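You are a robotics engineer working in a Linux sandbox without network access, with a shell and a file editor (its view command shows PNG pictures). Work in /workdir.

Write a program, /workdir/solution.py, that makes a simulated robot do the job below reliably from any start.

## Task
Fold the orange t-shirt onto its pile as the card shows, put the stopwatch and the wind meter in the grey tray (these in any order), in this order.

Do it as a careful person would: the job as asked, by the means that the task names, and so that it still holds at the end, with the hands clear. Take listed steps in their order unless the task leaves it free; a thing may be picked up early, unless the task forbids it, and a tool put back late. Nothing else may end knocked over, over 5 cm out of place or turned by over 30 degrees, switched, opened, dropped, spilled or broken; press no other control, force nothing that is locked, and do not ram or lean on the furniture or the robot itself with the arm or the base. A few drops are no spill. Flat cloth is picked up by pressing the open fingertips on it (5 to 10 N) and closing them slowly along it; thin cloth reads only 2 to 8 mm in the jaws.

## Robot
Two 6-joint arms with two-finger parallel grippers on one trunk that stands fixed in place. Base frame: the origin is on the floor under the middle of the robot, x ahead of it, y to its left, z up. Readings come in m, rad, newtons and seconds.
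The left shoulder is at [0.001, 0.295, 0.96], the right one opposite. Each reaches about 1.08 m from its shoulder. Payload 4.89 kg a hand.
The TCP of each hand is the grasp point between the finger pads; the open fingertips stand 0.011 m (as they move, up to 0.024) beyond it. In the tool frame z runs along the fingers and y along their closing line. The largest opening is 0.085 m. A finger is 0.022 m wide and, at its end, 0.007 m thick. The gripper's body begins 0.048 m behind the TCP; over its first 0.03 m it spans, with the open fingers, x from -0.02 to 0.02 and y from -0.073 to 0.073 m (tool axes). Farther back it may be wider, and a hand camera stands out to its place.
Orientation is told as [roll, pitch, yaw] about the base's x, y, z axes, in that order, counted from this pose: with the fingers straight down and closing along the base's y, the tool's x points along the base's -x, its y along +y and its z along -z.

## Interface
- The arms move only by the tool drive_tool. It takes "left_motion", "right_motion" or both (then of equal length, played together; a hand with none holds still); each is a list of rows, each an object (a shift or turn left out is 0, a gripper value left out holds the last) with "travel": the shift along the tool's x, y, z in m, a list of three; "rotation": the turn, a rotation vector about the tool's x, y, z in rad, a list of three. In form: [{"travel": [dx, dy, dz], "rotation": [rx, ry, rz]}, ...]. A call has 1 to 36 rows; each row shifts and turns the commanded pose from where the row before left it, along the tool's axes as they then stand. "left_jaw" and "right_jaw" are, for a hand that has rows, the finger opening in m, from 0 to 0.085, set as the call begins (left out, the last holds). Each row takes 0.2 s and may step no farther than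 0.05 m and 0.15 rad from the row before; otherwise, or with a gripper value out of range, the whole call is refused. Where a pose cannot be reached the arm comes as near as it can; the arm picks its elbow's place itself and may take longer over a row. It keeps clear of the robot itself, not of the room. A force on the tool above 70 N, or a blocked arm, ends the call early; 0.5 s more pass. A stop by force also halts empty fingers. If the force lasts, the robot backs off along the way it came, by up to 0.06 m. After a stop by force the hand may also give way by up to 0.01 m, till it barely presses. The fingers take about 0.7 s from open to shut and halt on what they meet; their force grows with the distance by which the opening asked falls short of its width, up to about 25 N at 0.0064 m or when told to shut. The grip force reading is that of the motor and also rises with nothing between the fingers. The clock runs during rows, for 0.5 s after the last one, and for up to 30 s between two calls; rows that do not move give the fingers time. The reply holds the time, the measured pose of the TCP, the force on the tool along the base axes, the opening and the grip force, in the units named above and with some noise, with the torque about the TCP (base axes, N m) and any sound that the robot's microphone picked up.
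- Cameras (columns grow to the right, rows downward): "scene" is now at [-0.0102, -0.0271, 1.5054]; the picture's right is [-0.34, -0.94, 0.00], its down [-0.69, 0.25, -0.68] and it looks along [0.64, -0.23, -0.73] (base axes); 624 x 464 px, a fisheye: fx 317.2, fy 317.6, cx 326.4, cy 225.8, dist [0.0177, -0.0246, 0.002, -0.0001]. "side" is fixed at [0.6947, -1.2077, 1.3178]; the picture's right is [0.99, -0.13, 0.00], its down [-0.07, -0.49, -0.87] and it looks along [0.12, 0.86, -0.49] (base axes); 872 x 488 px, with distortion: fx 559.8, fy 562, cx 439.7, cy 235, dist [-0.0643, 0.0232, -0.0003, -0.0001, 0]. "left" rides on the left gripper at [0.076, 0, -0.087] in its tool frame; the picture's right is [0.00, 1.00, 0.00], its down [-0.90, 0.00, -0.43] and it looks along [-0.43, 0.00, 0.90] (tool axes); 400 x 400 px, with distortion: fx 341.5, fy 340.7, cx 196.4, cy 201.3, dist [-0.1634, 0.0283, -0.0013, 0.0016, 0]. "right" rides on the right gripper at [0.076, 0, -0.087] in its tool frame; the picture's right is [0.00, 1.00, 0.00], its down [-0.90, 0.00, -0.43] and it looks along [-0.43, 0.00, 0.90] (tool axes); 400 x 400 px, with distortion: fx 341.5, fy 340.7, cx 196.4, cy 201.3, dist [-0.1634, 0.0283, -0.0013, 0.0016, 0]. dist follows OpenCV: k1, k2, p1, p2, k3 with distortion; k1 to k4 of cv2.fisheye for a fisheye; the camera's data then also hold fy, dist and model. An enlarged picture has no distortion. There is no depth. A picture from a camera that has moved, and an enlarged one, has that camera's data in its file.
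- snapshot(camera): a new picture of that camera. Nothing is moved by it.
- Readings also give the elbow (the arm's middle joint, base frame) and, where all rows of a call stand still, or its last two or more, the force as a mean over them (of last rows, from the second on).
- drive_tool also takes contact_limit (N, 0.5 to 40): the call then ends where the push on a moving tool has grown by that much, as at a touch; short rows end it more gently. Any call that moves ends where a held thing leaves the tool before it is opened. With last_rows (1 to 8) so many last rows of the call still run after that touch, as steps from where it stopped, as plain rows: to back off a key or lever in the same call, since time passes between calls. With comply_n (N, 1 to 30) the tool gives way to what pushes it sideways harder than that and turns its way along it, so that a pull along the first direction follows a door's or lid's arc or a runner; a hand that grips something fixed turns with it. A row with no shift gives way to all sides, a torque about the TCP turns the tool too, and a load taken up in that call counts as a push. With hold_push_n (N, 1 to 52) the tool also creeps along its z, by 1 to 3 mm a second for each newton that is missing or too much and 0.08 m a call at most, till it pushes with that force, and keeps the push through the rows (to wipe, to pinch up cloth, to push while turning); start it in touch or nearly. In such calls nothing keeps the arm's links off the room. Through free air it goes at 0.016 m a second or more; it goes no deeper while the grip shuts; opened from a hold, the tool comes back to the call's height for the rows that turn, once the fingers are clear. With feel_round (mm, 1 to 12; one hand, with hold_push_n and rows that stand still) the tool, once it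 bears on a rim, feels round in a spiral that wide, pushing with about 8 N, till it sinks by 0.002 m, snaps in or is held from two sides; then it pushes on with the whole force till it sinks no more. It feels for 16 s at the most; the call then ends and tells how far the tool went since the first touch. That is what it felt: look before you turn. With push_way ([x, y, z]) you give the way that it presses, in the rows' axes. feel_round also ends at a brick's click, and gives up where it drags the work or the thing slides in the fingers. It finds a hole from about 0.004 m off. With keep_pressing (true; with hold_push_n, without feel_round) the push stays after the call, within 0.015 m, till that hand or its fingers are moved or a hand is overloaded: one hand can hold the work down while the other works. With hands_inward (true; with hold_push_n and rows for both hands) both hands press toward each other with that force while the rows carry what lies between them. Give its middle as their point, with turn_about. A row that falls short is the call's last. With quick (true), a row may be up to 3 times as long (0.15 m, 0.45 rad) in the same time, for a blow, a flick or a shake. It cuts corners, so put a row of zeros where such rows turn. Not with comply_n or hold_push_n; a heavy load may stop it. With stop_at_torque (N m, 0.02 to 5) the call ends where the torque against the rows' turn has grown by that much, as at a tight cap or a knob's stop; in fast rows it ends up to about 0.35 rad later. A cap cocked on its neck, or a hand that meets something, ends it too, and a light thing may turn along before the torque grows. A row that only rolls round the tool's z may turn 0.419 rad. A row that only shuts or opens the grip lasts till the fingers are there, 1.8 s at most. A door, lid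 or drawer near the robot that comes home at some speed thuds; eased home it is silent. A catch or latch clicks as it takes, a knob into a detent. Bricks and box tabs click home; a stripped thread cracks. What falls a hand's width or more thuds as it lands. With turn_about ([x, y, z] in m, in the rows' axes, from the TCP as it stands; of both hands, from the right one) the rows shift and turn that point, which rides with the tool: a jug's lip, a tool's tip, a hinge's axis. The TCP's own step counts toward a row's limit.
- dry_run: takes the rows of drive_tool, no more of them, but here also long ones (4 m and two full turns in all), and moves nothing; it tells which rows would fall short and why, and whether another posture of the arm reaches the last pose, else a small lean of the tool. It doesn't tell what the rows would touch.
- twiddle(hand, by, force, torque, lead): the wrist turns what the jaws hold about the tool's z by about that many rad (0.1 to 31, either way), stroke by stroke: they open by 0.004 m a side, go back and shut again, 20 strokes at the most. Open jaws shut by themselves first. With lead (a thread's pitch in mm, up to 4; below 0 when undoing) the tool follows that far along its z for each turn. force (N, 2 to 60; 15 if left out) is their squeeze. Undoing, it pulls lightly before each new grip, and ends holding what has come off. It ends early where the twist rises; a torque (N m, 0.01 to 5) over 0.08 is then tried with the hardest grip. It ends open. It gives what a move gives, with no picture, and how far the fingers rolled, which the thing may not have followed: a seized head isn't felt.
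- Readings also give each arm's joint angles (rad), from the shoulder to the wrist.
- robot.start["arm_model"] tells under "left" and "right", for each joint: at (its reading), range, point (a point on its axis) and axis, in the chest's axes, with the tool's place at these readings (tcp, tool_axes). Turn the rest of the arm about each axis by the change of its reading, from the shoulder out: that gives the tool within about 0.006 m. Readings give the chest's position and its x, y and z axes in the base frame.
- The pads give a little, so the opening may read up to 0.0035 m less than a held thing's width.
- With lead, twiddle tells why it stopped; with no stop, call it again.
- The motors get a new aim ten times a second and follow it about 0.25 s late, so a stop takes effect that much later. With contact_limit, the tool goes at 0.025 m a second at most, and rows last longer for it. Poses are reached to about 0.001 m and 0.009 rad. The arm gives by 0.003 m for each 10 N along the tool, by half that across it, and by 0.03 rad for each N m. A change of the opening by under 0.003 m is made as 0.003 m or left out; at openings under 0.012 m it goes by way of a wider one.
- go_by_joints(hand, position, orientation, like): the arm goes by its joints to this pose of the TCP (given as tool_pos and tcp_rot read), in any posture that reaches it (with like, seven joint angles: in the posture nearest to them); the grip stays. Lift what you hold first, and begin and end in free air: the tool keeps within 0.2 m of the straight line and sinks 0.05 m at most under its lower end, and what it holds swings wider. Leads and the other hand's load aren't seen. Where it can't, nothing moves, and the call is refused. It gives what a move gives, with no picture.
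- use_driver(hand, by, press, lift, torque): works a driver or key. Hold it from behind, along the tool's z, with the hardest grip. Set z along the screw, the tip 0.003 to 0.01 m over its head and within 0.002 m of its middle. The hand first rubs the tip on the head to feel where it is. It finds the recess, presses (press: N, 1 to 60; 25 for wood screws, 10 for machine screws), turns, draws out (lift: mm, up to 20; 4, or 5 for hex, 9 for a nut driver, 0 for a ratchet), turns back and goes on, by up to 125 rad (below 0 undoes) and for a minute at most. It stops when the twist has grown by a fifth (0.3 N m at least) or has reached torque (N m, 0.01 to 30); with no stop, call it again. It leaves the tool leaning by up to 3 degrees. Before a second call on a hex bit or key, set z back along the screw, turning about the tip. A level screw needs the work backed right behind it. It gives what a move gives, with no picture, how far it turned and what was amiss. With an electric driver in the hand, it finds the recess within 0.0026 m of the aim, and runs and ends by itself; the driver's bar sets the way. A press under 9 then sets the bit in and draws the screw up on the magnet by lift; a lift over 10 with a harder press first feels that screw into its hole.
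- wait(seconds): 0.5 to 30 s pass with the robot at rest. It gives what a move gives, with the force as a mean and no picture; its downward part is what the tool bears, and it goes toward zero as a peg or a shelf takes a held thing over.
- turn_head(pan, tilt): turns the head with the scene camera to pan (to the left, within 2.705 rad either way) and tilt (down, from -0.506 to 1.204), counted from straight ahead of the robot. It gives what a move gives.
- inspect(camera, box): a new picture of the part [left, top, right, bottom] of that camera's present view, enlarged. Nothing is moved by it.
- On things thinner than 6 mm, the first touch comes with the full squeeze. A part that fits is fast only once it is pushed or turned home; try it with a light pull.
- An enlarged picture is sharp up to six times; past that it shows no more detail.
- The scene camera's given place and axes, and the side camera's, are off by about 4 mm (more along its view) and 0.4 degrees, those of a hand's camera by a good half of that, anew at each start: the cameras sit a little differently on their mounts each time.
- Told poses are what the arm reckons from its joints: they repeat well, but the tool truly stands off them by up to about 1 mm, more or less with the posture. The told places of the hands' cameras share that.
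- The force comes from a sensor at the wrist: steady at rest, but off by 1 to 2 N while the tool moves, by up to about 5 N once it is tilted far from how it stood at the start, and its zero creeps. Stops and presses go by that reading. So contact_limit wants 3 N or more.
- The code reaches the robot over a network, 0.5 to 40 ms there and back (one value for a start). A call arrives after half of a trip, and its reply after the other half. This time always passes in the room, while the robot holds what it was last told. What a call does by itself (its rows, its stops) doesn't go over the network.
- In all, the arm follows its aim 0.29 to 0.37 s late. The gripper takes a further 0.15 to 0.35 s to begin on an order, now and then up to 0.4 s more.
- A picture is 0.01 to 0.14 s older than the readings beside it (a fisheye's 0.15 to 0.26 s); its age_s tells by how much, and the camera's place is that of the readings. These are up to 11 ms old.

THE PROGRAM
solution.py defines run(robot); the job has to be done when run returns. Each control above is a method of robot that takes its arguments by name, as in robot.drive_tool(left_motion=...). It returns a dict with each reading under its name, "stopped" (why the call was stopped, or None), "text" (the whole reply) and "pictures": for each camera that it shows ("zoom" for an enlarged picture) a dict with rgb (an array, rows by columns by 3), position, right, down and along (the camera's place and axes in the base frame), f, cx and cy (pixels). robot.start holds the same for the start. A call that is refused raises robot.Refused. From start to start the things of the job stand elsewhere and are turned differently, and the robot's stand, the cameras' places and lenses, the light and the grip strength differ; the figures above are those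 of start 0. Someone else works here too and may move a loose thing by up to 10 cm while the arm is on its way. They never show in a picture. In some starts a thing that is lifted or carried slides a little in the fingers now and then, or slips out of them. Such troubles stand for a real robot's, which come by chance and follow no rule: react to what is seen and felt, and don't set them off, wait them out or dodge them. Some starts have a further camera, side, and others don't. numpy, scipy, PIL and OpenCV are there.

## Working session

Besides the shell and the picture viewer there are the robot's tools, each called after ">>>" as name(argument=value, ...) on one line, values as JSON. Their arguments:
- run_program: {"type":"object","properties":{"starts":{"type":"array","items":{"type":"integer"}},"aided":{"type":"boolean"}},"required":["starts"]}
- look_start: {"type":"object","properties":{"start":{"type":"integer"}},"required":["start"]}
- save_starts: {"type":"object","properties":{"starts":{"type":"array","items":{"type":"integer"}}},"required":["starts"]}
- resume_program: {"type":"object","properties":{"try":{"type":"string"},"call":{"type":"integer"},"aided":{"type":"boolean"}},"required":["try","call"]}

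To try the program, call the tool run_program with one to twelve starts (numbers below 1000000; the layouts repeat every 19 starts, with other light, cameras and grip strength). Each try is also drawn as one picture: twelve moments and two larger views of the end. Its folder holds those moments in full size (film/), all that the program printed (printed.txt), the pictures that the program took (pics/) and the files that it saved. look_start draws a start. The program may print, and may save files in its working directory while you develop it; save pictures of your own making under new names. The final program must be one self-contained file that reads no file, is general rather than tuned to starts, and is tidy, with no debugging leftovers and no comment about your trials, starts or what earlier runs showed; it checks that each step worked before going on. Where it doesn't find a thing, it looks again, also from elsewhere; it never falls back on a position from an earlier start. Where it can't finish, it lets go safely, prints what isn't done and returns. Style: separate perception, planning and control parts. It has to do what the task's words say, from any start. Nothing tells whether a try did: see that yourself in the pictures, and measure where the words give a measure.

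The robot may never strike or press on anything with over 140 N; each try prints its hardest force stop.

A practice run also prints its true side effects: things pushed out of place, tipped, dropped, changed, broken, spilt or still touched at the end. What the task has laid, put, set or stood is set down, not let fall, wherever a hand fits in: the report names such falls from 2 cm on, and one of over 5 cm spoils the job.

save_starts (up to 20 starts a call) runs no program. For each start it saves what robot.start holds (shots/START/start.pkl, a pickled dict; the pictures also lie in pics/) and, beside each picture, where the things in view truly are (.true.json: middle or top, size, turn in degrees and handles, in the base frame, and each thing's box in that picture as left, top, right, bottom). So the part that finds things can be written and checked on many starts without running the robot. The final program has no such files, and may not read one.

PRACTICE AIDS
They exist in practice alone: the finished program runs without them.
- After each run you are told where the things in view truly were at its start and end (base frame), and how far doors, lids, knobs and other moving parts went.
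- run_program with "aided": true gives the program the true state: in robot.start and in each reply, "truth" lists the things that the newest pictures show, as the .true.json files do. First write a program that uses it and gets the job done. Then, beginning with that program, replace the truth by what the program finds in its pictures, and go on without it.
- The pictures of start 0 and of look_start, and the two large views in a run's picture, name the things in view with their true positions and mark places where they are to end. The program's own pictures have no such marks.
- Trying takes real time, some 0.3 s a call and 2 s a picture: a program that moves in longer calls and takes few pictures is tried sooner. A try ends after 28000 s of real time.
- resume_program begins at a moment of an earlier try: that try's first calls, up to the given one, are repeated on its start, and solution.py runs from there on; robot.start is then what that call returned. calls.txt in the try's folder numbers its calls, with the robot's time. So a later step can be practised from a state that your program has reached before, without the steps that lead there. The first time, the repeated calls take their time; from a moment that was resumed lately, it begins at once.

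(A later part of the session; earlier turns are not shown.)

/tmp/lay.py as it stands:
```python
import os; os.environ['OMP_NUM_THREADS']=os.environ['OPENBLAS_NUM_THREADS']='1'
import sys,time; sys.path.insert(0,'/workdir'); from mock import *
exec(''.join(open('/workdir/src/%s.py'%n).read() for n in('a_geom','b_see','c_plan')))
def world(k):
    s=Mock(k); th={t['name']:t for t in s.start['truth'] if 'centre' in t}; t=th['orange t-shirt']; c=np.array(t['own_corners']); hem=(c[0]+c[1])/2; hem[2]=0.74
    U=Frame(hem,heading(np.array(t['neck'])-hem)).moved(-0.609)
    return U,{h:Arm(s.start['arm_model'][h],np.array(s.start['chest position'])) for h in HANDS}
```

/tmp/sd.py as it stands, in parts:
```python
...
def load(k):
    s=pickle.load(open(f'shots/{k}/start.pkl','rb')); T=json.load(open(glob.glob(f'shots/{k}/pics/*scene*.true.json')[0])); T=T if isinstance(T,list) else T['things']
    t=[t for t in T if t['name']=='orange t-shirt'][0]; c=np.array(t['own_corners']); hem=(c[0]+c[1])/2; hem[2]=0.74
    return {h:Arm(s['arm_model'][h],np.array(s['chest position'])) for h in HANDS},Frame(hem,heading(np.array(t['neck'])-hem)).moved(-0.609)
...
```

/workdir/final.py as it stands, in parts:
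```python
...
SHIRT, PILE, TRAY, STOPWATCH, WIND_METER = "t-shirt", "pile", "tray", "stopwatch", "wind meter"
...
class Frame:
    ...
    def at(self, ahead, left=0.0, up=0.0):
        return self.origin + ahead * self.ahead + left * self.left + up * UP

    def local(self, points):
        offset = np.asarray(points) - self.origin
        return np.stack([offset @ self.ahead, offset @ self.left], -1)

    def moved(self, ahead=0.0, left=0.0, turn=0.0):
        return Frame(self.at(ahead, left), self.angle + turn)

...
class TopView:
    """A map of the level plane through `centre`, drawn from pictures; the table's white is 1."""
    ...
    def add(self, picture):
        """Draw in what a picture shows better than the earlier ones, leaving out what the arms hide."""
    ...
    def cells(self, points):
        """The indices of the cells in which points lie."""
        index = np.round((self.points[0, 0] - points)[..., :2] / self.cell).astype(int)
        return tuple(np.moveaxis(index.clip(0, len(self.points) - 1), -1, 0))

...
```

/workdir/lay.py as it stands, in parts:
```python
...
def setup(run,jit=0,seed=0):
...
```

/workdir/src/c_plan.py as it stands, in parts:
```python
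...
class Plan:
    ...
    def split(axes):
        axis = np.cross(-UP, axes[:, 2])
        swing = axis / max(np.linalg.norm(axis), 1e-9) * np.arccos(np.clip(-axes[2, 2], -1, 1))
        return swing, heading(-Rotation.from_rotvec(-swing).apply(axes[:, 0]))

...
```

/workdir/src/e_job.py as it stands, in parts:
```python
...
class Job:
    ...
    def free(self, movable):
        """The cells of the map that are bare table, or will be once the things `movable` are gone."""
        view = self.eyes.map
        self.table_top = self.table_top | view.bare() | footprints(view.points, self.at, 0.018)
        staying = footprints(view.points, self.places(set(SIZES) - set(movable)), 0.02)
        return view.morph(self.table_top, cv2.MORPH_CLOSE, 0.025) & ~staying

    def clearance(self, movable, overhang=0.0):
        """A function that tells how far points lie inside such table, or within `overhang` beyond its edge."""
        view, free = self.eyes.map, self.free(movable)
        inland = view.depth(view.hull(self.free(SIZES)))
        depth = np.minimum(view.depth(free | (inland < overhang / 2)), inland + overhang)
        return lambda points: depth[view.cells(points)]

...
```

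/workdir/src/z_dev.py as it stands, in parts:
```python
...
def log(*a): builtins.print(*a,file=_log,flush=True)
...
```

>>> run_program(starts=[24,44,28,49,51,46,29,31,33,34,73,37], aided=true)

```text
start 24: the program ran to its end; ended at 419 s after 147 calls; force stops 0; side effects: none; picture: runs/027_start24/film.png
truly, at the start (base frame, m): orange t-shirt middle [0.869, -0.23, 0.742], its own corners (two of the hem, then the upper outer ends) [[0.609, -0.047, 0.742], [0.609, -0.412, 0.743], [0.996, -0.504, 0.743], [0.996, 0.045, 0.743]], the middle of its top edge [1.093, -0.23, 0.742], 100% lying open; stopwatch middle [0.789, -0.478, 0.749], turned 99.0 degrees; grey tray top [0.712, 0.105, 0.744], turned -83.0 degrees; wind meter middle [0.916, -0.598, 0.749], turned 175.0 degrees; open day tray middle [0.712, 0.105, 0.752], turned -83.0 degrees
truly, at the end (base frame, m): orange t-shirt middle [0.958, 0.187, 0.794], its own corners (two of the hem, then the upper outer ends) [[1.065, 0.255, 0.789], [1.028, 0.163, 0.788], [1.031, 0.227, 0.8], [1.027, 0.148, 0.793]], the middle of its top edge [1.083, 0.193, 0.78], 29% lying open; stopwatch middle [0.718, 0.082, 0.753], turned -173.0 degrees; grey tray top [0.713, 0.109, 0.744], turned -83.0 degrees; wind meter middle [0.711, 0.136, 0.753], turned 97.0 degrees; spare receiver pack middle [0.19, -0.67, 0.74], turned 5.0 degrees
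truly, parts that move: blue tool box lid turns from 0 (shut) to 100 (open) degrees: -0 at the start, -0 to -0 on the way, -0 at the end

start 44: the program ran to its end; ended at 478 s after 175 calls; force stops 0; side effects: none; picture: runs/027_start44/film.png
truly, at the start (base frame, m): orange t-shirt middle [0.869, -0.33, 0.742], its own corners (two of the hem, then the upper outer ends) [[0.609, -0.147, 0.742], [0.61, -0.512, 0.743], [0.996, -0.604, 0.743], [0.996, -0.055, 0.743]], the middle of its top edge [1.093, -0.33, 0.742], 100% lying open; stopwatch middle [0.822, -0.599, 0.749], turned -54.0 degrees; grey tray top [0.715, -0.002, 0.744], turned -88.0 degrees; wind meter middle [0.693, -0.597, 0.749], turned 92.0 degrees; open day tray middle [0.715, -0.002, 0.752], turned -88.0 degrees
truly, at the end (base frame, m): orange t-shirt middle [0.952, 0.079, 0.794], its own corners (two of the hem, then the upper outer ends) [[1.054, 0.132, 0.783], [1.02, 0.074, 0.794], [0.995, 0.098, 0.787], [1.019, 0.042, 0.799]], the middle of its top edge [1.081, 0.084, 0.78], 28% lying open; stopwatch middle [0.718, -0.027, 0.753], turned 4.0 degrees; grey tray top [0.714, 0.001, 0.744], turned -88.0 degrees; wind meter middle [0.718, 0.026, 0.753], turned 92.0 degrees; spare receiver pack middle [0.19, -0.77, 0.74], turned 5.0 degrees
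truly, parts that move: blue tool box lid turns from 0 (shut) to 100 (open) degrees: -0 at the start, -0 to -0 on the way, -0 at the end

start 28: the program ran to its end; ended at 426 s after 148 calls; force stops 0; side effects: none; picture: runs/027_start28/film.png
truly, at the start (base frame, m): orange t-shirt middle [0.869, -0.23, 0.742], its own corners (two of the hem, then the upper outer ends) [[0.609, -0.047, 0.742], [0.609, -0.412, 0.743], [0.996, -0.504, 0.743], [0.996, 0.045, 0.743]], the middle of its top edge [1.093, -0.23, 0.742], 100% lying open; stopwatch middle [0.87, -0.603, 0.749], turned -178.0 degrees; grey tray top [0.737, 0.119, 0.744], turned -91.0 degrees; wind meter middle [0.699, -0.548, 0.749], turned -177.0 degrees; open day tray middle [0.737, 0.119, 0.752], turned -91.0 degrees
truly, at the end (base frame, m): orange t-shirt middle [0.96, 0.187, 0.795], its own corners (two of the hem, then the upper outer ends) [[1.046, 0.242, 0.785], [1.049, 0.154, 0.787], [1.014, 0.229, 0.795], [1.042, 0.184, 0.782]], the middle of its top edge [1.086, 0.185, 0.771], 28% lying open; stopwatch middle [0.739, 0.092, 0.753], turned -176.0 degrees; grey tray top [0.738, 0.12, 0.744], turned -91.0 degrees; wind meter middle [0.739, 0.149, 0.753], turned -91.0 degrees; spare receiver pack middle [0.19, -0.67, 0.74], turned 5.0 degrees
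truly, parts that move: blue tool box lid turns from 0 (shut) to 100 (open) degrees: -0 at the start, -0 to -0 on the way, -0 at the end

start 49: the program ran to its end; ended at 374 s after 129 calls; force stops 0; side effects: club pile was pushed out of place; picture: runs/027_start49/film.png
truly, at the start (base frame, m): orange t-shirt middle [0.706, 0.523, 0.742], its own corners (two of the hem, then the upper outer ends) [[0.394, 0.468, 0.742], [0.652, 0.21, 0.743], [0.99, 0.418, 0.743], [0.602, 0.806, 0.743]], the middle of its top edge [0.865, 0.681, 0.742], 100% lying open; stopwatch middle [0.982, 0.229, 0.749], turned 21.0 degrees; grey tray top [0.347, 0.62, 0.744], turned -45.0 degrees; wind meter middle [0.889, 0.19, 0.749], turned -137.0 degrees; spare servo pack middle [0.445, -0.361, 0.74], turned 39.0 degrees; spare receiver pack middle [0.537, -0.269, 0.74], turned 50.0 degrees; open day tray middle [0.347, 0.62, 0.752], turned -45.0 degrees
truly, at the end (base frame, m): orange t-shirt middle [0.239, 0.732, 0.793], its own corners (two of the hem, then the upper outer ends) [[0.21, 0.807, 0.791], [0.269, 0.818, 0.787], [0.199, 0.8, 0.803], [0.26, 0.787, 0.79]], the middle of its top edge [0.221, 0.856, 0.769], 30% lying open; stopwatch middle [0.148, 1.032, 0.749], turned 4.0 degrees; grey tray top [0.018, 0.95, 0.744], turned -46.0 degrees; wind meter middle [0.015, 1.139, 0.749], turned -137.0 degrees; folded orange t-shirt middle [0.245, 0.728, 0.771], turned 2.0 degrees; folded orange t-shirt middle [0.246, 0.735, 0.75], turned 0.0 degrees
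truly, parts that move: blue tool box lid turns from 0 (shut) to 100 (open) degrees: -0 at the start, -0 to -0 on the way, -0 at the end; blue tool box latch turns from 0 (shut) to 80 (open) degrees: -0 at the start, -0 to -0 on the way, -0 at the end
Stopped because the pile does not go back to its place
While tidying up: the pile does not go back to its place
Not done: putting the wind meter in the tray; putting the stopwatch in the tray; putting the tray back; putting the pile back

start 51: the program ran to its end; ended at 338 s after 120 calls; force stops 0; side effects: club pile was pushed out of place; picture: runs/027_start51/film.png
truly, at the start (base frame, m): orange t-shirt middle [0.742, 0.487, 0.742], its own corners (two of the hem, then the upper outer ends) [[0.429, 0.433, 0.742], [0.687, 0.175, 0.743], [1.026, 0.383, 0.743], [0.637, 0.771, 0.743]], the middle of its top edge [0.9, 0.646, 0.742], 100% lying open; stopwatch middle [0.875, 0.29, 0.749], turned -65.0 degrees; grey tray top [0.398, 0.585, 0.744], turned -43.0 degrees; wind meter middle [0.992, 0.259, 0.749], turned 40.0 degrees; open day tray middle [0.398, 0.585, 0.752], turned -43.0 degrees; folded orange t-shirt middle [0.525, 0.846, 0.771], turned -44.0 degrees; folded orange t-shirt middle [0.528, 0.856, 0.75], turned -46.0 degrees
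truly, at the end (base frame, m): orange t-shirt middle [0.488, 0.515, 0.794], its own corners (two of the hem, then the upper outer ends) [[0.407, 0.551, 0.788], [0.473, 0.626, 0.785], [0.416, 0.542, 0.797], [0.449, 0.55, 0.786]], the middle of its top edge [0.401, 0.611, 0.783], 30% lying open; stopwatch middle [0.183, 0.991, 0.749], turned -65.0 degrees; grey tray top [0.05, 0.896, 0.744], turned -42.0 degrees; wind meter middle [0.088, 1.079, 0.749], turned 40.0 degrees
truly, parts that move: blue tool box lid turns from 0 (shut) to 100 (open) degrees: -0 at the start, -0 to -0 on the way, -0 at the end
Stopped because the pile does not go back to its place
While tidying up: the pile does not go back to its place
Not done: putting the wind meter in the tray; putting the stopwatch in the tray; putting the tray back; putting the pile back

start 46: the program ran to its end; ended at 379 s after 130 calls; force stops 0; side effects: club pile was pushed out of place; picture: runs/027_start46/film.png
truly, at the start (base frame, m): orange t-shirt middle [0.706, 0.523, 0.742], its own corners (two of the hem, then the upper outer ends) [[0.394, 0.468, 0.742], [0.652, 0.21, 0.743], [0.99, 0.418, 0.743], [0.602, 0.806, 0.743]], the middle of its top edge [0.865, 0.681, 0.742], 100% lying open; stopwatch middle [0.801, 0.263, 0.749], turned -46.0 degrees; grey tray top [0.351, 0.669, 0.744], turned -49.0 degrees; wind meter middle [0.847, 0.154, 0.749], turned 101.0 degrees; open day tray middle [0.351, 0.669, 0.752], turned -49.0 degrees; spare receiver pack middle [0.537, -0.269, 0.74], turned 50.0 degrees; folded orange t-shirt middle [0.49, 0.882, 0.771], turned -44.0 degrees
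truly, at the end (base frame, m): orange t-shirt middle [0.214, 0.727, 0.794], its own corners (two of the hem, then the upper outer ends) [[0.145, 0.826, 0.786], [0.229, 0.811, 0.786], [0.16, 0.78, 0.802], [0.2, 0.778, 0.789]], the middle of its top edge [0.204, 0.85, 0.774], 29% lying open; stopwatch middle [-0.082, 1.064, 0.749], turned -34.0 degrees; grey tray top [0.035, 0.971, 0.744], turned -49.0 degrees; wind meter middle [0.011, 1.155, 0.749], turned 101.0 degrees; folded orange t-shirt middle [0.236, 0.727, 0.771], turned 4.0 degrees; folded orange t-shirt middle [0.237, 0.733, 0.75], turned 2.0 degrees
truly, parts that move: blue tool box lid turns from 0 (shut) to 100 (open) degrees: -0 at the start, -0 to -0 on the way, -0 at the end
Stopped because the pile does not go back to its place
While tidying up: the pile does not go back to its place
Not done: putting the wind meter in the tray; putting the stopwatch in the tray; putting the tray back; putting the pile back

start 29: the program ran to its end; ended at 442 s after 158 calls; force stops 0; side effects: none; picture: runs/027_start29/film.png
truly, at the start (base frame, m): orange t-shirt middle [0.869, -0.28, 0.742], its own corners (two of the hem, then the upper outer ends) [[0.609, -0.097, 0.742], [0.61, -0.462, 0.743], [0.996, -0.554, 0.743], [0.996, -0.005, 0.743]], the middle of its top edge [1.093, -0.28, 0.742], 100% lying open; stopwatch middle [0.796, -0.565, 0.749], turned -108.0 degrees; grey tray top [0.733, 0.056, 0.744], turned -102.0 degrees; wind meter middle [0.689, -0.679, 0.749], turned -102.0 degrees; spare receiver pack middle [0.19, -0.72, 0.74], turned 5.0 degrees; open day tray middle [0.733, 0.056, 0.752], turned -102.0 degrees; spare servo pack middle [0.06, -0.72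, 0.74], turned -6.0 degrees
truly, at the end (base frame, m): orange t-shirt middle [0.958, 0.139, 0.795], its own corners (two of the hem, then the upper outer ends) [[1.029, 0.175, 0.784], [1.028, 0.102, 0.783], [1.027, 0.184, 0.793], [1.009, 0.147, 0.787]], the middle of its top edge [1.094, 0.139, 0.776], 29% lying open; stopwatch middle [0.735, 0.038, 0.753], turned 165.0 degrees; grey tray top [0.738, 0.066, 0.744], turned -101.0 degrees; wind meter middle [0.74, 0.098, 0.753], turned -101.0 degrees; spare receiver pack middle [0.19, -0.72, 0.74], turned 5.0 degrees
truly, parts that move: blue tool box lid turns from 0 (shut) to 100 (open) degrees: -0 at the start, -0 to -0 on the way, -0 at the end

start 31: the program ran to its end; ended at 476 s after 170 calls; force stops 0; side effects: none; picture: runs/027_start31/film.png
truly, at the start (base frame, m): orange t-shirt middle [0.869, -0.23, 0.742], its own corners (two of the hem, then the upper outer ends) [[0.609, -0.048, 0.742], [0.609, -0.412, 0.743], [0.996, -0.504, 0.743], [0.996, 0.044, 0.743]], the middle of its top edge [1.093, -0.23, 0.742], 100% lying open; stopwatch middle [0.749, -0.494, 0.749], turned -73.0 degrees; grey tray top [0.703, 0.083, 0.744], turned -87.0 degrees; wind meter middle [0.784, -0.641, 0.749], turned -107.0 degrees; open day tray middle [0.703, 0.083, 0.752], turned -87.0 degrees
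truly, at the end (base frame, m): orange t-shirt middle [0.955, 0.188, 0.794], its own corners (two of the hem, then the upper outer ends) [[1.048, 0.265, 0.787], [1.051, 0.164, 0.791], [1.0, 0.253, 0.799], [1.017, 0.199, 0.79]], the middle of its top edge [1.082, 0.188, 0.777], 29% lying open; stopwatch middle [0.704, 0.062, 0.753], turned 7.0 degrees; grey tray top [0.7, 0.09, 0.744], turned -87.0 degrees; wind meter middle [0.696, 0.12, 0.753], turned -87.0 degrees; spare receiver pack middle [0.19, -0.67, 0.74], turned 5.0 degrees
truly, parts that move: blue tool box lid turns from 0 (shut) to 100 (open) degrees: -0 at the start, -0 to -0 on the way, -0 at the end

start 33: the program ran to its end; ended at 496 s after 178 calls; force stops 0; side effects: none; picture: runs/027_start33/film.png
truly, at the start (base frame, m): orange t-shirt middle [0.869, -0.23, 0.742], its own corners (two of the hem, then the upper outer ends) [[0.609, -0.047, 0.742], [0.609, -0.412, 0.743], [0.996, -0.504, 0.743], [0.996, 0.045, 0.743]], the middle of its top edge [1.093, -0.23, 0.742], 100% lying open; stopwatch middle [0.761, -0.473, 0.749], turned -109.0 degrees; grey tray top [0.709, 0.106, 0.744], turned -79.0 degrees; wind meter middle [0.9, -0.539, 0.749], turned 96.0 degrees; open day tray middle [0.709, 0.106, 0.752], turned -79.0 degrees
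truly, at the end (base frame, m): orange t-shirt middle [0.954, 0.181, 0.793], its own corners (two of the hem, then the upper outer ends) [[1.048, 0.237, 0.788], [1.034, 0.166, 0.795], [1.015, 0.233, 0.802], [1.019, 0.195, 0.792]], the middle of its top edge [1.081, 0.189, 0.78], 29% lying open; stopwatch middle [0.714, 0.081, 0.753], turned -168.0 degrees; grey tray top [0.709, 0.109, 0.744], turned -79.0 degrees; wind meter middle [0.702, 0.138, 0.753], turned 101.0 degrees; spare receiver pack middle [0.19, -0.67, 0.74], turned 5.0 degrees
truly, parts that move: blue tool box lid turns from 0 (shut) to 100 (open) degrees: -0 at the start, -0 to -0 on the way, -0 at the end

start 34: the program ran to its end; ended at 424 s after 148 calls; force stops 0; side effects: none; picture: runs/027_start34/film.png
truly, at the start (base frame, m): orange t-shirt middle [0.869, -0.23, 0.742], its own corners (two of the hem, then the upper outer ends) [[0.609, -0.047, 0.742], [0.609, -0.412, 0.743], [0.996, -0.504, 0.743], [0.996, 0.045, 0.743]], the middle of its top edge [1.093, -0.23, 0.742], 100% lying open; stopwatch middle [0.834, -0.461, 0.749], turned -56.0 degrees; grey tray top [0.74, 0.121, 0.744], turned -95.0 degrees; wind meter middle [0.698, -0.619, 0.749], turned -129.0 degrees; open day tray middle [0.74, 0.121, 0.752], turned -95.0 degrees
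truly, at the end (base frame, m): orange t-shirt middle [0.962, 0.188, 0.795], its own corners (two of the hem, then the upper outer ends) [[1.037, 0.231, 0.783], [1.044, 0.143, 0.788], [1.017, 0.243, 0.801], [1.012, 0.202, 0.786]], the middle of its top edge [1.092, 0.189, 0.766], 29% lying open; stopwatch middle [0.737, 0.096, 0.753], turned -5.0 degrees; grey tray top [0.742, 0.126, 0.744], turned -96.0 degrees; wind meter middle [0.744, 0.157, 0.753], turned -96.0 degrees; spare receiver pack middle [0.19, -0.67, 0.74], turned 5.0 degrees
truly, parts that move: blue tool box lid turns from 0 (shut) to 100 (open) degrees: -0 at the start, -0 to -0 on the way, -0 at the end

start 73: the program ran to its end; ended at 416 s after 146 calls; force stops 0; side effects: none; picture: runs/027_start73/film.png
truly, at the start (base frame, m): orange t-shirt middle [0.869, -0.23, 0.742], its own corners (two of the hem, then the upper outer ends) [[0.609, -0.047, 0.742], [0.609, -0.412, 0.743], [0.996, -0.504, 0.743], [0.996, 0.045, 0.743]], the middle of its top edge [1.093, -0.23, 0.742], 100% lying open; stopwatch middle [0.864, -0.522, 0.749], turned -111.0 degrees; grey tray top [0.734, 0.089, 0.744], turned -94.0 degrees; wind meter middle [0.757, -0.481, 0.749], turned 70.0 degrees; open day tray middle [0.734, 0.089, 0.752], turned -94.0 degrees; folded orange t-shirt middle [0.97, 0.178, 0.771], turned -89.0 degrees; folded orange t-shirt middle [0.978, 0.182, 0.75], turned -91.0 degrees
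truly, at the end (base frame, m): orange t-shirt middle [0.949, 0.19, 0.795], its own corners (two of the hem, then the upper outer ends) [[1.026, 0.229, 0.785], [1.03, 0.169, 0.783], [1.011, 0.24, 0.796], [1.028, 0.158, 0.788]], the middle of its top edge [1.081, 0.198, 0.778], 28% lying open; stopwatch middle [0.735, 0.065, 0.753], turned 176.0 degrees; grey tray top [0.735, 0.09, 0.744], turned -94.0 degrees; wind meter middle [0.734, 0.121, 0.753], turned 86.0 degrees; spare receiver pack middle [0.19, -0.67, 0.74], turned 5.0 degrees
truly, parts that move: blue tool box lid turns from 0 (shut) to 100 (open) degrees: -0 at the start, -0 to -0 on the way, -0 at the end

start 37: the program ran to its end; ended at 421 s after 150 calls; force stops 0; side effects: none; picture: runs/027_start37/film.png
truly, at the start (base frame, m): orange t-shirt middle [0.869, -0.28, 0.742], its own corners (two of the hem, then the upper outer ends) [[0.609, -0.097, 0.742], [0.61, -0.462, 0.743], [0.996, -0.554, 0.743], [0.996, -0.005, 0.743]], the middle of its top edge [1.093, -0.28, 0.742], 100% lying open; stopwatch middle [0.882, -0.568, 0.749], turned -103.0 degrees; grey tray top [0.717, 0.076, 0.744], turned -84.0 degrees; wind meter middle [0.776, -0.712, 0.749], turned -32.0 degrees; spare receiver pack middle [0.19, -0.72, 0.74], turned 5.0 degrees; spare servo pack middle [0.06, -0.72, 0.74], turned -6.0 degrees; open day tray middle [0.717, 0.076, 0.752], turned -84.0 degrees
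truly, at the end (base frame, m): orange t-shirt middle [0.955, 0.136, 0.796], its own corners (two of the hem, then the upper outer ends) [[1.026, 0.169, 0.786], [1.045, 0.123, 0.789], [1.007, 0.194, 0.807], [1.003, 0.158, 0.796]], the middle of its top edge [1.084, 0.13, 0.777], 27% lying open; stopwatch middle [0.719, 0.052, 0.753], turned 180.0 degrees; grey tray top [0.715, 0.081, 0.744], turned -84.0 degrees; wind meter middle [0.712, 0.109, 0.753], turned -84.0 degrees; spare receiver pack middle [0.19, -0.72, 0.74], turned 5.0 degrees
truly, parts that move: blue tool box lid turns from 0 (shut) to 100 (open) degrees: -0 at the start, -0 to -0 on the way, -0 at the end; blue tool box latch turns from 0 (shut) to 80 (open) degrees: -0 at the start, -0 to -0 on the way, -0 at the end
```

```bash
cd /workdir; for r in 49 51 46; do echo == $r; grep -E "^(FOLD|TRUE|FOUND pile|PUSH|LAYOUT|plan plan_h|PRINT|push<|feel<push)" runs/027_start$r/log.txt | sed -E "s/\[\('stopped'.*/STOP/" | cut -c1-150; done
```

```text
== 49
FOUND pile [0.97, 0.406, -1] err [ 0. -3.] -2 top [0.972, 0.409, 1] low [0.98, 0.413, -1] m_04
plan plan_halving cost 1.05 slack -0.000 {'left': 1, 'right': -1} right cpu 6.2
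LAYOUT [0.763, -0.194, 67] -1 right [0.712, 0.23, 89] ('left', 'right') cpu 11
FOLD  [0.769, -0.211, 72] L 0.492 W 0.197 out 0.003 m_19
FOUND pile [0.973, 0.405, 0] err [ 3. -2.] -1 top [0.972, 0.409, 1] low [0.98, 0.413, -1] m_20
FOUND pile [0.709, 0.227, 82] err [2. 0.] -2 top [0.708, 0.228, 84] low [0.71, 0.238, 82] m_21
FOLD  [0.71, 0.227, 83] L 0.225 W 0.200 out 0.005 m_22
plan plan_halving cost 0.93 slack -0.000 {'left': 1, 'right': -1} right cpu 1.0
FOLD  [0.712, 0.225, 91] L 0.256 W 0.212 out 0.012 m_23
TRUE  top 0.033 [-12.  -2.] [[63, 26, 11], [73, -34, 7], [56, 36, 22], [42, -23, 9], [115, 14, 2]]
PUSH  wall 0.0 off 0.065 to [0.799, 0.415, 46] slack -0.000
feel<push t=328.1 r=1877 |l [0.492, 0.414, 0.757] F[0.4, -0.7, -0.2] op 0.0853 g 0 
push<push_pile t=340.0 r=2294 |l [0.321, 0.63, 0.757] F[0.4, -1.0, -0.3] op 0.0853 g 1 
push<push_pile t=341.5 r=2301 |l [0.321, 0.604, 0.851] F[-0.5, -0.3, -0.7] op 0.0853 g 0 
FOUND pile [0.804, 0.421, 64] err [ 5. 13.] 5 top [0.791, 0.416, 59] low [0.787, 0.424, 56] m_24
TRUE  top 0.033 [ 5. -4.] [[81, 21, 10], [89, -39, 6], [75, 32, 22], [59, -27, 9], [130, 8, -13]]
PUSH  wall 1.6 off 0.065 to [0.705, 0.494, 43] slack 0.031
feel<push t=355.4 r=2325 |l [0.514, 0.777, 0.755] F[0.5, -0.5, -0.3] op 0.0853 g 0 
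push<push_pile t=362.9 r=2442 |l [0.361, 0.704, 0.758] F[4.5, -0.1, 6.8] op 0.0865 g 1 
push<push_pile t=364.4 r=2448 |l [0.383, 0.705, 0.849] F[-0.2, -0.3, -0.6] op 0.0853 g 0 
FOUND pile [0.695, 0.483, 52] err [-4. 12.] 5 top [0.689, 0.472, 47] low [0.695, 0.476, 45] m_25
TRUE  top 0.034 [4. 6.] [[80, 32, 10], [89, -27, 6], [74, 43, 22], [58, -17, 9], [129, 20, -12]]
PUSH  wall -1.6 off 0.065 to [0.825, 0.228, 2] slack 0.041
PUSH  wall 0.0 off 0.065 to [0.718, 0.51, 46] slack -0.000
PUSH  wall 1.6 off 0.055 to [0.688, 0.488, 51] slack 0.060
PRINT Stopped because the pile does not go back to its place
PUSH  wall -1.6 off 0.065 to [0.825, 0.228, 2] slack 0.041
PUSH  wall 0.0 off 0.065 to [0.718, 0.51, 46] slack -0.000
PUSH  wall 1.6 off 0.055 to [0.688, 0.488, 51] slack 0.060
PRINT While tidying up: the pile does not go back to its place
PRINT Not done: putting the wind meter in the tray; putting the stopwatch in the tray; putting the tray back; putting the pile back
== 51
FOUND pile [0.972, 0.406, 1] err [-0.  2.] 0 top [0.97, 0.404, 1] low [0.98, 0.409, -1] m_04
plan plan_halving cost 0.50 slack -0.000 {'left': 1, 'right': -1} right cpu 5.4
LAYOUT [0.762, -0.208, 60] -1 right [0.705, 0.221, 91] ('left', 'right') cpu 11
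FOLD  [0.771, -0.218, 64] L 0.491 W 0.191 out 0.003 m_19
FOUND pile [0.972, 0.407, -1] err [-1.  2.] -2 top [0.97, 0.404, 1] low [0.98, 0.409, -1] m_20
FOUND pile [0.706, 0.215, 85] err [-2.  1.] -0 top [0.707, 0.213, 86] low [0.707, 0.216, 84] m_21
FOLD  [0.706, 0.215, 85] L 0.225 W 0.201 out 0.004 m_22
plan plan_halving cost 0.47 slack -0.000 {'left': 1, 'right': -1} right cpu 0.4
FOLD  [0.71, 0.211, 87] L 0.253 W 0.217 out 0.006 m_23
TRUE  top 0.036 [-15.  -3.] [[66, 34, 7], [79, -65, 4], [53, 33, 16], [37, 3, 5], [115, 0, 2]]
PUSH  wall 0.0 off 0.065 to [0.72, 0.287, 73] slack 0.066
PUSH  wall -1.6 off 0.065 to [0.792, 0.197, 71] slack -0.000
PUSH  wall 1.6 off 0.060 to [0.7, 0.215, 84] slack -0.003
PRINT Stopped because the pile does not go back to its place
PUSH  wall 0.0 off 0.065 to [0.72, 0.287, 73] slack 0.066
PUSH  wall -1.6 off 0.065 to [0.792, 0.197, 71] slack -0.000
PUSH  wall 1.6 off 0.060 to [0.7, 0.215, 84] slack -0.003
PRINT While tidying up: the pile does not go back to its place
PRINT Not done: putting the wind meter in the tray; putting the stopwatch in the tray; putting the tray back; putting the pile back
== 46
FOUND pile [0.972, 0.403, 1] err [-5. -0.] -0 top [0.976, 0.4, 1] low [0.984, 0.404, -1] m_04
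plan plan_halving cost 0.76 slack -0.000 {'left': 1, 'right': -1} left cpu 4.6
LAYOUT [0.792, -0.208, 60] -1 right [0.704, 0.221, 91] ('left', 'right') cpu 9
FOLD  [0.807, -0.216, 64] L 0.490 W 0.189 out 0.007 m_20
FOUND pile [0.974, 0.403, 1] err [-4.  1.] 0 top [0.976, 0.4, 1] low [0.984, 0.404, -1] m_21
FOUND pile [0.704, 0.216, 83] err [ 1. -3.] -2 top [0.705, 0.218, 86] low [0.706, 0.227, 83] m_22
FOLD  [0.705, 0.215, 83] L 0.224 W 0.201 out 0.004 m_23
plan plan_halving cost 0.86 slack -0.001 {'left': 1, 'right': -1} left cpu 0.7
FOLD  [0.694, 0.212, 85] L 0.246 W 0.212 out 0.009 m_24
TRUE  top 0.037 [-16.  10.] [[85, 77, 6], [66, -7, 5], [38, 62, 21], [35, 23, 8], [107, 15, 2]]
PUSH  wall 0.0 off 0.065 to [0.798, 0.413, 46] slack -0.000
feel<push t=334.2 r=1934 |l [0.495, 0.405, 0.756] F[0.5, 0.7, 0.3] op 0.0853 g 0 
push<push_pile t=346.6 r=2343 |l [0.313, 0.63, 0.756] F[0.7, -0.5, -0.2] op 0.0853 g 0 
push<push_pile t=348.1 r=2356 |l [0.314, 0.604, 0.85] F[0.2, 0.5, -0.3] op 0.0853 g 0 
FOUND pile [0.784, 0.426, 63] err [-8.  4.] 2 top [0.786, 0.418, 61] low [0.781, 0.426, 60] m_25
TRUE  top 0.041 [2. 9.] [[105, 73, 6], [85, -11, 5], [58, 59, 21], [54, 21, 8], [125, 12, -7]]
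PUSH  wall 1.6 off 0.065 to [0.697, 0.489, 45] slack 0.033
feel<push t=361.8 r=2375 |l [0.489, 0.768, 0.755] F[-0.2, -0.4, 0.0] op 0.0853 g 0 
push<push_pile t=368.6 r=2471 |l [0.352, 0.701, 0.758] F[3.3, 0.5, 4.7] op 0.0864 g 2 
push<push_pile t=370.0 r=2478 |l [0.375, 0.702, 0.849] F[0.2, -0.2, -1.0] op 0.0853 g 0 
FOUND pile [0.684, 0.485, 51] err [-12.   7.] 2 top [0.687, 0.471, 49] low [0.692, 0.475, 47] m_26
TRUE  top 0.037 [ 2. 22.] [[105, 84, 5], [84, 1, 5], [58, 72, 21], [53, 32, 8], [125, 23, -7]]
PUSH  wall -1.6 off 0.065 to [0.808, 0.237, 2] slack 0.039
PUSH  wall 0.0 off 0.065 to [0.709, 0.513, 44] slack -0.000
PUSH  wall 1.6 off 0.065 to [0.68, 0.488, 50] slack 0.063
PRINT Stopped because the pile does not go back to its place
PUSH  wall -1.6 off 0.065 to [0.808, 0.237, 2] slack 0.039
PUSH  wall 0.0 off 0.065 to [0.709, 0.513, 44] slack -0.000
PUSH  wall 1.6 off 0.065 to [0.68, 0.488, 50] slack 0.063
PRINT While tidying up: the pile does not go back to its place
PRINT Not done: putting the wind meter in the tray; putting the stopwatch in the tray; putting the tray back; putting the pile back
```

```bash
cd /workdir; wc -l exp/*; grep -n "hold_push" exp/*.py old/* | cut -c1-220 | head -30; cat lay.py | head -40
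```

```text
   17 exp/e1.py
   85 exp/e10.py
   84 exp/e11.py
   20 exp/e11a.py
   92 exp/e12.py
   23 exp/e13.py
   28 exp/e14.py
   21 exp/e15.py
   33 exp/e16.py
   30 exp/e17.py
   22 exp/e2.py
   14 exp/e3.py
   66 exp/e4.py
  133 exp/e5.py
   65 exp/e6.py
   60 exp/e7.py
   68 exp/e8.py
   87 exp/e9.py
  948 total
exp/e1.py:7:    b.still('pinch',['right'],8,jaw={'right':0.0},hold_push_n=7)
exp/e10.py:36:    b.travel({h:(ps[0][0]+0.03*UP,ps[0][1])},{h:op}); b.follow({h:[(ps[0][0]+0.006*UP,ps[0][1])]},0.01); b.set_jaws({h:op},6,hold_push_n=press)
exp/e11.py:37:    b.travel({h:(ps[0][0]+0.02*UP,ps[0][1])},{h:op}); b.follow({h:[ps[0]]},0.01); b.set_jaws({h:op},5,hold_push_n=press)
exp/e11.py:41:        if b.follow({h:[(p+dz*UP,R) for p,R in ps[i:]]},0.02,0.09,hold_push_n=press): break
exp/e11a.py:9:        p=P.at(-0.04,0,0.041); b.travel({h:tip_pose(p+0.004*UP,R,op)},{h:op}); b.set_jaws({h:op},8,hold_push_n=F)
exp/e12.py:36:    b.travel({h:(ps[0][0]+0.02*UP,ps[0][1])},{h:op}); b.follow({h:[ps[0]]},0.01); b.set_jaws({h:op},5,hold_push_n=press)
exp/e12.py:40:        if b.follow({h:[(p+dz*UP,R) for p,R in ps[i:]]},0.02,0.09,hold_push_n=press): break
exp/e14.py:23:    b.set_jaws({h:0.085},3,hold_push_n=3); log('TOUCH ',b.tip(h)[2].round(4),b.readings[h+'_force']); b.follow({h:[tip_pose(c+0.1*UP,R,0.085)]})
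exp/e15.py:8:    self.set_jaws({hand: opening}, 5, hold_push_n=force)
exp/e15.py:10:    self.follow({hand: [shifted(pose, sunk) for pose in poses[1:]]}, step, 0.09, hold_push_n=force)
exp/e17.py:26:        H.follow({'left':[pose]},0.015); H.set_jaws({'left':op},4,hold_push_n=12); log('PAT',a,l,'tip %.4f'%(H.tip('left')[2]-0.781))
exp/e9.py:74:        b.travel({h:(ps[0][0]+0.025*UP,ps[0][1])},{h:op}); b.follow({h:ps[:1]},0.01); b.set_jaws({h:op},2,hold_push_n=4)
old/d_ctrl.py:106:            self.set_jaws({h: opening for h in poses}, 4, hold_push_n=force)
old/d_ctrl.py:107:        self.set_jaws({h: 0.0 for h in poses}, 2, hold_push_n=force)
import os,sys,pickle,time,re,ast
exec(''.join(open('src/%s.py'%n).read() for n in('a_geom','b_see','c_plan','d_ctrl','e_job')))
def setup(run,jit=0,seed=0):
    n=int(run.split('start')[1])%19; st=pickle.load(open('shots/%d/start.pkl'%n,'rb'))
    class R: start=st
    J=Job(R); pics=pickle.load(open(run+'/pics.pkl','rb')); L=open(run+'/log.txt').read().split('TABLE')[0]
    k=sum(l.startswith('travel<picture_of') for l in L.splitlines())
    J.eyes.map=TopView([0.55,0,0.755],1.35,0.005,pics[:3+k]); J.hands.table=0.74
    hp=pics[3]; S=None
    g=glimpse(SHIRT,TopView([0.55,0,0.755],1.35,0.005,pics[:3]))
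    for p in pics[3:6]:
        S=S or find_shirt(TopView([*g[:2],0.753],0.4,0.002,[p]))
    U=S.moved(-0.854); rng=np.random.default_rng(seed)
    for l in L.splitlines():
        m=re.match(r'FOUND ([a-z -]+) (\[.*?\])',l)
        if m:
            u,v,a=ast.literal_eval(m[2]); f=U.moved(u+jit*rng.normal(),v+jit*rng.normal(),np.radians(a)+jit*3*rng.normal()); f.origin[2]=0.74; J.at[m[1]]=f
    return J,U
def fu(U,F): return [*U.local(F.origin).round(3).tolist(),round(np.degrees(wrap(F.angle-U.angle)))]
if __name__=='__main__':
    J,U=setup(sys.argv[1]); seen=set(); n=0
    for i,L in enumerate(layouts(J.arms,J.at[SHIRT],J.at[PILE],J.clearance(J.at))):
        k=(L.edges,fu(U,L.pile)[2])
        if k not in seen: seen.add(k); print(i,fu(U,L.strip),L.side,L.hem_hand,fu(U,L.pile),L.edges)
    print(i)grep: old/src_1853: Is a directory
```

```bash
cd /workdir; cat exp/e11a.py; sed -n 50,84p exp/e11.py | cut -c1-260; ls runs | head -40 | tr '\n' ' '; grep -l "e11a\|P.at(-0.04,0,0.041)" runs/*/solution.py
```

```text
def top(robot,b,tag):
    r=robot.snapshot(camera='side' if 'side' in robot.start['pictures'] else 'scene')
    log('TOP  ',tag,[(t['centre'],t['yaw']) for t in r['truth'] if t['name'].startswith('folded')])
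def main(robot):
    b=Hands(robot); b.table=0.74; th={t['name']:t for t in robot.start['truth']}; t=th['orange t-shirt']; c=np.array(t['own_corners']); hem=(c[0]+c[1])/2; hem[2]=0.74
    S=Frame(hem,heading(np.array(t['neck'])-hem)); P=S.moved(0.97-0.609,0.408); h='left'; op=0.08; R=grip_frame(S.ahead)
    top(robot,b,'start')
    for F,dv in((3,0.02),(10,-0.02)):
        p=P.at(-0.04,0,0.041); b.travel({h:tip_pose(p+0.004*UP,R,op)},{h:op}); b.set_jaws({h:op},8,hold_push_n=F)
        q=b.pose(h)[0]
        for i in(1,2): b.follow({h:[(q+dv*i/2*S.left,R)]},0.005,rest=2)
        b.follow({h:[(q+dv*S.left+0.05*UP,R)]}); top(robot,b,F); zoom(robot,P.at(0,0,0.02),0.35)
    R=grip_frame(-S.left,0,0.4); p=P.at(0,0.13,0.012); b.travel({h:tip_pose(p,R,op)}); 
    for i in(1,2,3): b.follow({h:[tip_pose(p-0.015*i*S.left,R,op)]},0.005,rest=2)
    b.follow({h:[tip_pose(p+0.08*UP,R,op)]}); top(robot,b,'push'); zoom(robot,P.at(0,0,0.02),0.35)
    b.look(h,P.at(0,0,0.04),0.36)
def run(robot):
    try: main(robot)
    except Exception:
        import traceback; log(traceback.format_exc())
    S=Frame(hem,heading(np.array(t['neck'])-hem)); diag=abs(S.angle)>0.3; U=S.moved(-0.609)
    phi,cu,cv,hh=(89,0.087,-0.39,'right') if diag else (0,0.0,0.07,'left')
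    G=S.moved(cu,cv,np.radians(phi)); th_=other(hh)
    ns=sorted(('stopwatch','wind meter'),key=lambda n:np.array(th[n]['centre'])@S.ahead)
    for n,o in zip(ns,ns[::-1]):
        u,v=S.local(th[n]['centre'])
        if diag and u<0.27:
            to=max([S.at(0.05,0.87),S.at(0.15,0.87)],key=lambda p:np.linalg.norm(flat(p-th[o]['centre'])))
            shift_thing(b,'left',th[n],to,S.angle+np.pi/2); th[n]['centre']=to
    t=th['open day tray']; a=S.angle+(np.radians(t['yaw'])-S.angle+np.pi/4)%(np.pi/2)-np.pi/4; Y=Frame([*t['centre'][:2],0.74],a)
    move_tray(b,Y.at(0,0.0675),Y.at(0,0.0675)+S.at(0.085,0.68)-Y.origin,Y.ahead)
    P=best_plan(arms,[after_pinch(sides_in_tracks(arms,S,G,side,hh,0.025,0.005,0.012),hh)],0.75)
    b.pinch_both(P,0.036); b.follow(P.poses(2,8),0.04,rest=2); c=G.at(0.25,0,0.005)
    b.follow(P.poses(8,12),0.03); b.follow(P.poses(12,16),0.025)
    b.set_jaws({h:0.018 for h in HANDS}); b.follow(P.poses(16))
    o=cloth_outline(b.look(th_,c,0.5,G.ahead),c,0.33); o[:,2]=0.74
    F,L,W=fit_box(o,G.angle); log('STRIP L %.3f W %.3f'%(L,W),G.local(F.origin).round(3),'turn %.1f'%np.degrees(F.angle-G.angle),widths(G,o,L))
    home=U.moved(0.97,0.408,0.017)
    way=[home,U.moved(0.85,0.408,0.1),U.moved(0.74,0.33,1.5),U.moved(0.69,0.245,np.radians(95))] if diag else [home,U.moved(0.79,0.38)]
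    slide(b,way,0.041,10); near=piles(robot,S,'near') or way[-1]
    hands=HANDS if diag else HANDS[::-1]; goal=Frame(near.at(-0.122,0,0.041),near.angle); n=len(LIFT[lift])+1
    P=best_plan(arms,[after_pinch(halve_tracks(F.moved(0.23),goal,W-2*inset,hands,LIFT[lift],0.255,0.0),f) for f in ('right','left')],0.755)
    log('TILT ',np.degrees(P.tilts[:,:,[1,n,n+4,n+9]]).round().tolist())
    b.pinch_both(P,0.036,0.006)
    b.follow(P.poses(2,n-1),0.035); zoom(robot,(b.tip('left')+b.tip('right'))/2-0.1*UP,0.55)
    b.follow(P.poses(n-1,n+4),0.035,rest=3); zoom(robot,near.at(0.05,0,0.17),0.55); robot.snapshot(camera='scene')
    b.follow(P.poses(n+4,n+10),0.025)
    b.set_jaws({h:0.024 for h in HANDS}); b.follow(P.poses(n+10),0.025)
    near=piles(robot,S,'laid') or near; measure(b,'left',near,'LAID ')
    slide(b,[near]+way[-2::-1],0.055,press)
    measure(b,'left',piles(robot,S,'home') or home,'HOME ')
def run(robot):
    try: main(robot)
    except Exception:
        import traceback; log(traceback.format_exc())
002_start0 003_start3 004_start11 004_start13 004_start8 005_start13 006_start13 006_start2 006_start6 006_start8 007_start0 007_start1 007_start10 007_start11 007_start13 007_start17 007_start2 007_start3 007_start4 007_start6 007_start8 007_start9 008_start0 008_start1 008_start10 008_start11 008_start13 008_start17 008_start2 008_start3 008_start4 008_start6 008_start8 008_start9 009_start0 009_start1 009_start11 009_start13 009_start17 009_start2 runs/014_start0/solution.py
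```

```bash
cd /workdir; export OMP_NUM_THREADS=1 OPENBLAS_NUM_THREADS=1; cat > /tmp/pu.py <<'EOF'
import os; os.chdir('/workdir'); __name__='x'
exec(open('lay.py').read())
def state(run):
    J,U=setup(run); J.free(()); pics=pickle.load(open(run+'/pics.pkl','rb')); L=open(run+'/log.txt').read()
    J.eyes.map=TopView([0.55,0,0.745],1.35,0.005,pics[:3]); home=J.at[PILE]
    L1=L.split('\nPUSH')[0]; k=sum(l.startswith('travel<picture_of') for l in L1.splitlines())
    n=[i for i,p in enumerate(pics)]
    calls=[l.split()[3] for l in open(run+'/calls.txt')]; nd=len(re.findall(r'^\w+<',L1,re.M)); d=0; s=0
    for c in calls:
        d+=c=='drive_tool'
        if d>nd: break
        s+=c=='snapshot'
    for p in pics[3:s]: J.eyes.map.add(p)
    for l in L1.splitlines():
        m=re.match(r'FOUND ([a-z -]+) (\[.*?\])',l)
        if m:
            u,v,a=ast.literal_eval(m[2]); f=U.moved(u,v,np.radians(a)); f.origin[2]=0.74; J.at[m[1]]=f
    J.at.pop(SHIRT); return J,U,home
def draw(J,U,c,frames=()):
    a,b=np.meshgrid(np.arange(1.3,0.4,-0.0025),np.arange(1.0,-0.6,-0.0025),indexing='ij'); P=U.at(a[...,None],b[...,None])
    im=J.eyes.map.rgb[J.eyes.map.cells(P)]*220; d=c(P); im[d<0]*=[1,0.55,0.55]; im[np.abs(d-0.04)<0.002]=[0,160,0]
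    im=im.clip(0,255).astype('u1')[...,::-1].copy()
    for f in frames:
        q=U.local(np.array([f.at(x*.122,y*.1075) for x,y in((-1,-1),(-1,1),(1,1),(1,-1))])); cv2.polylines(im,[np.stack([(1.0-q[:,1])/.0025,(1.3-q[:,0])/.0025],-1).astype('i4')],True,(255,0,0),1)
    return im
EOF
cat > /tmp/pu1.py <<'EOF'
exec(open('/tmp/pu.py').read())
ims=[]
for r in (51,49):
    J,U,home=state('runs/027_start%d'%r); c=J.clearance([PILE],0.11); ims.append(draw(J,U,c,[home,J.at[PILE]]))
cv2.imwrite('/tmp/a.png',cv2.resize(np.vstack(ims),None,fx=1.4,fy=1.4))
EOF
python3 /tmp/pu1.py
```

```text
(no output)
```

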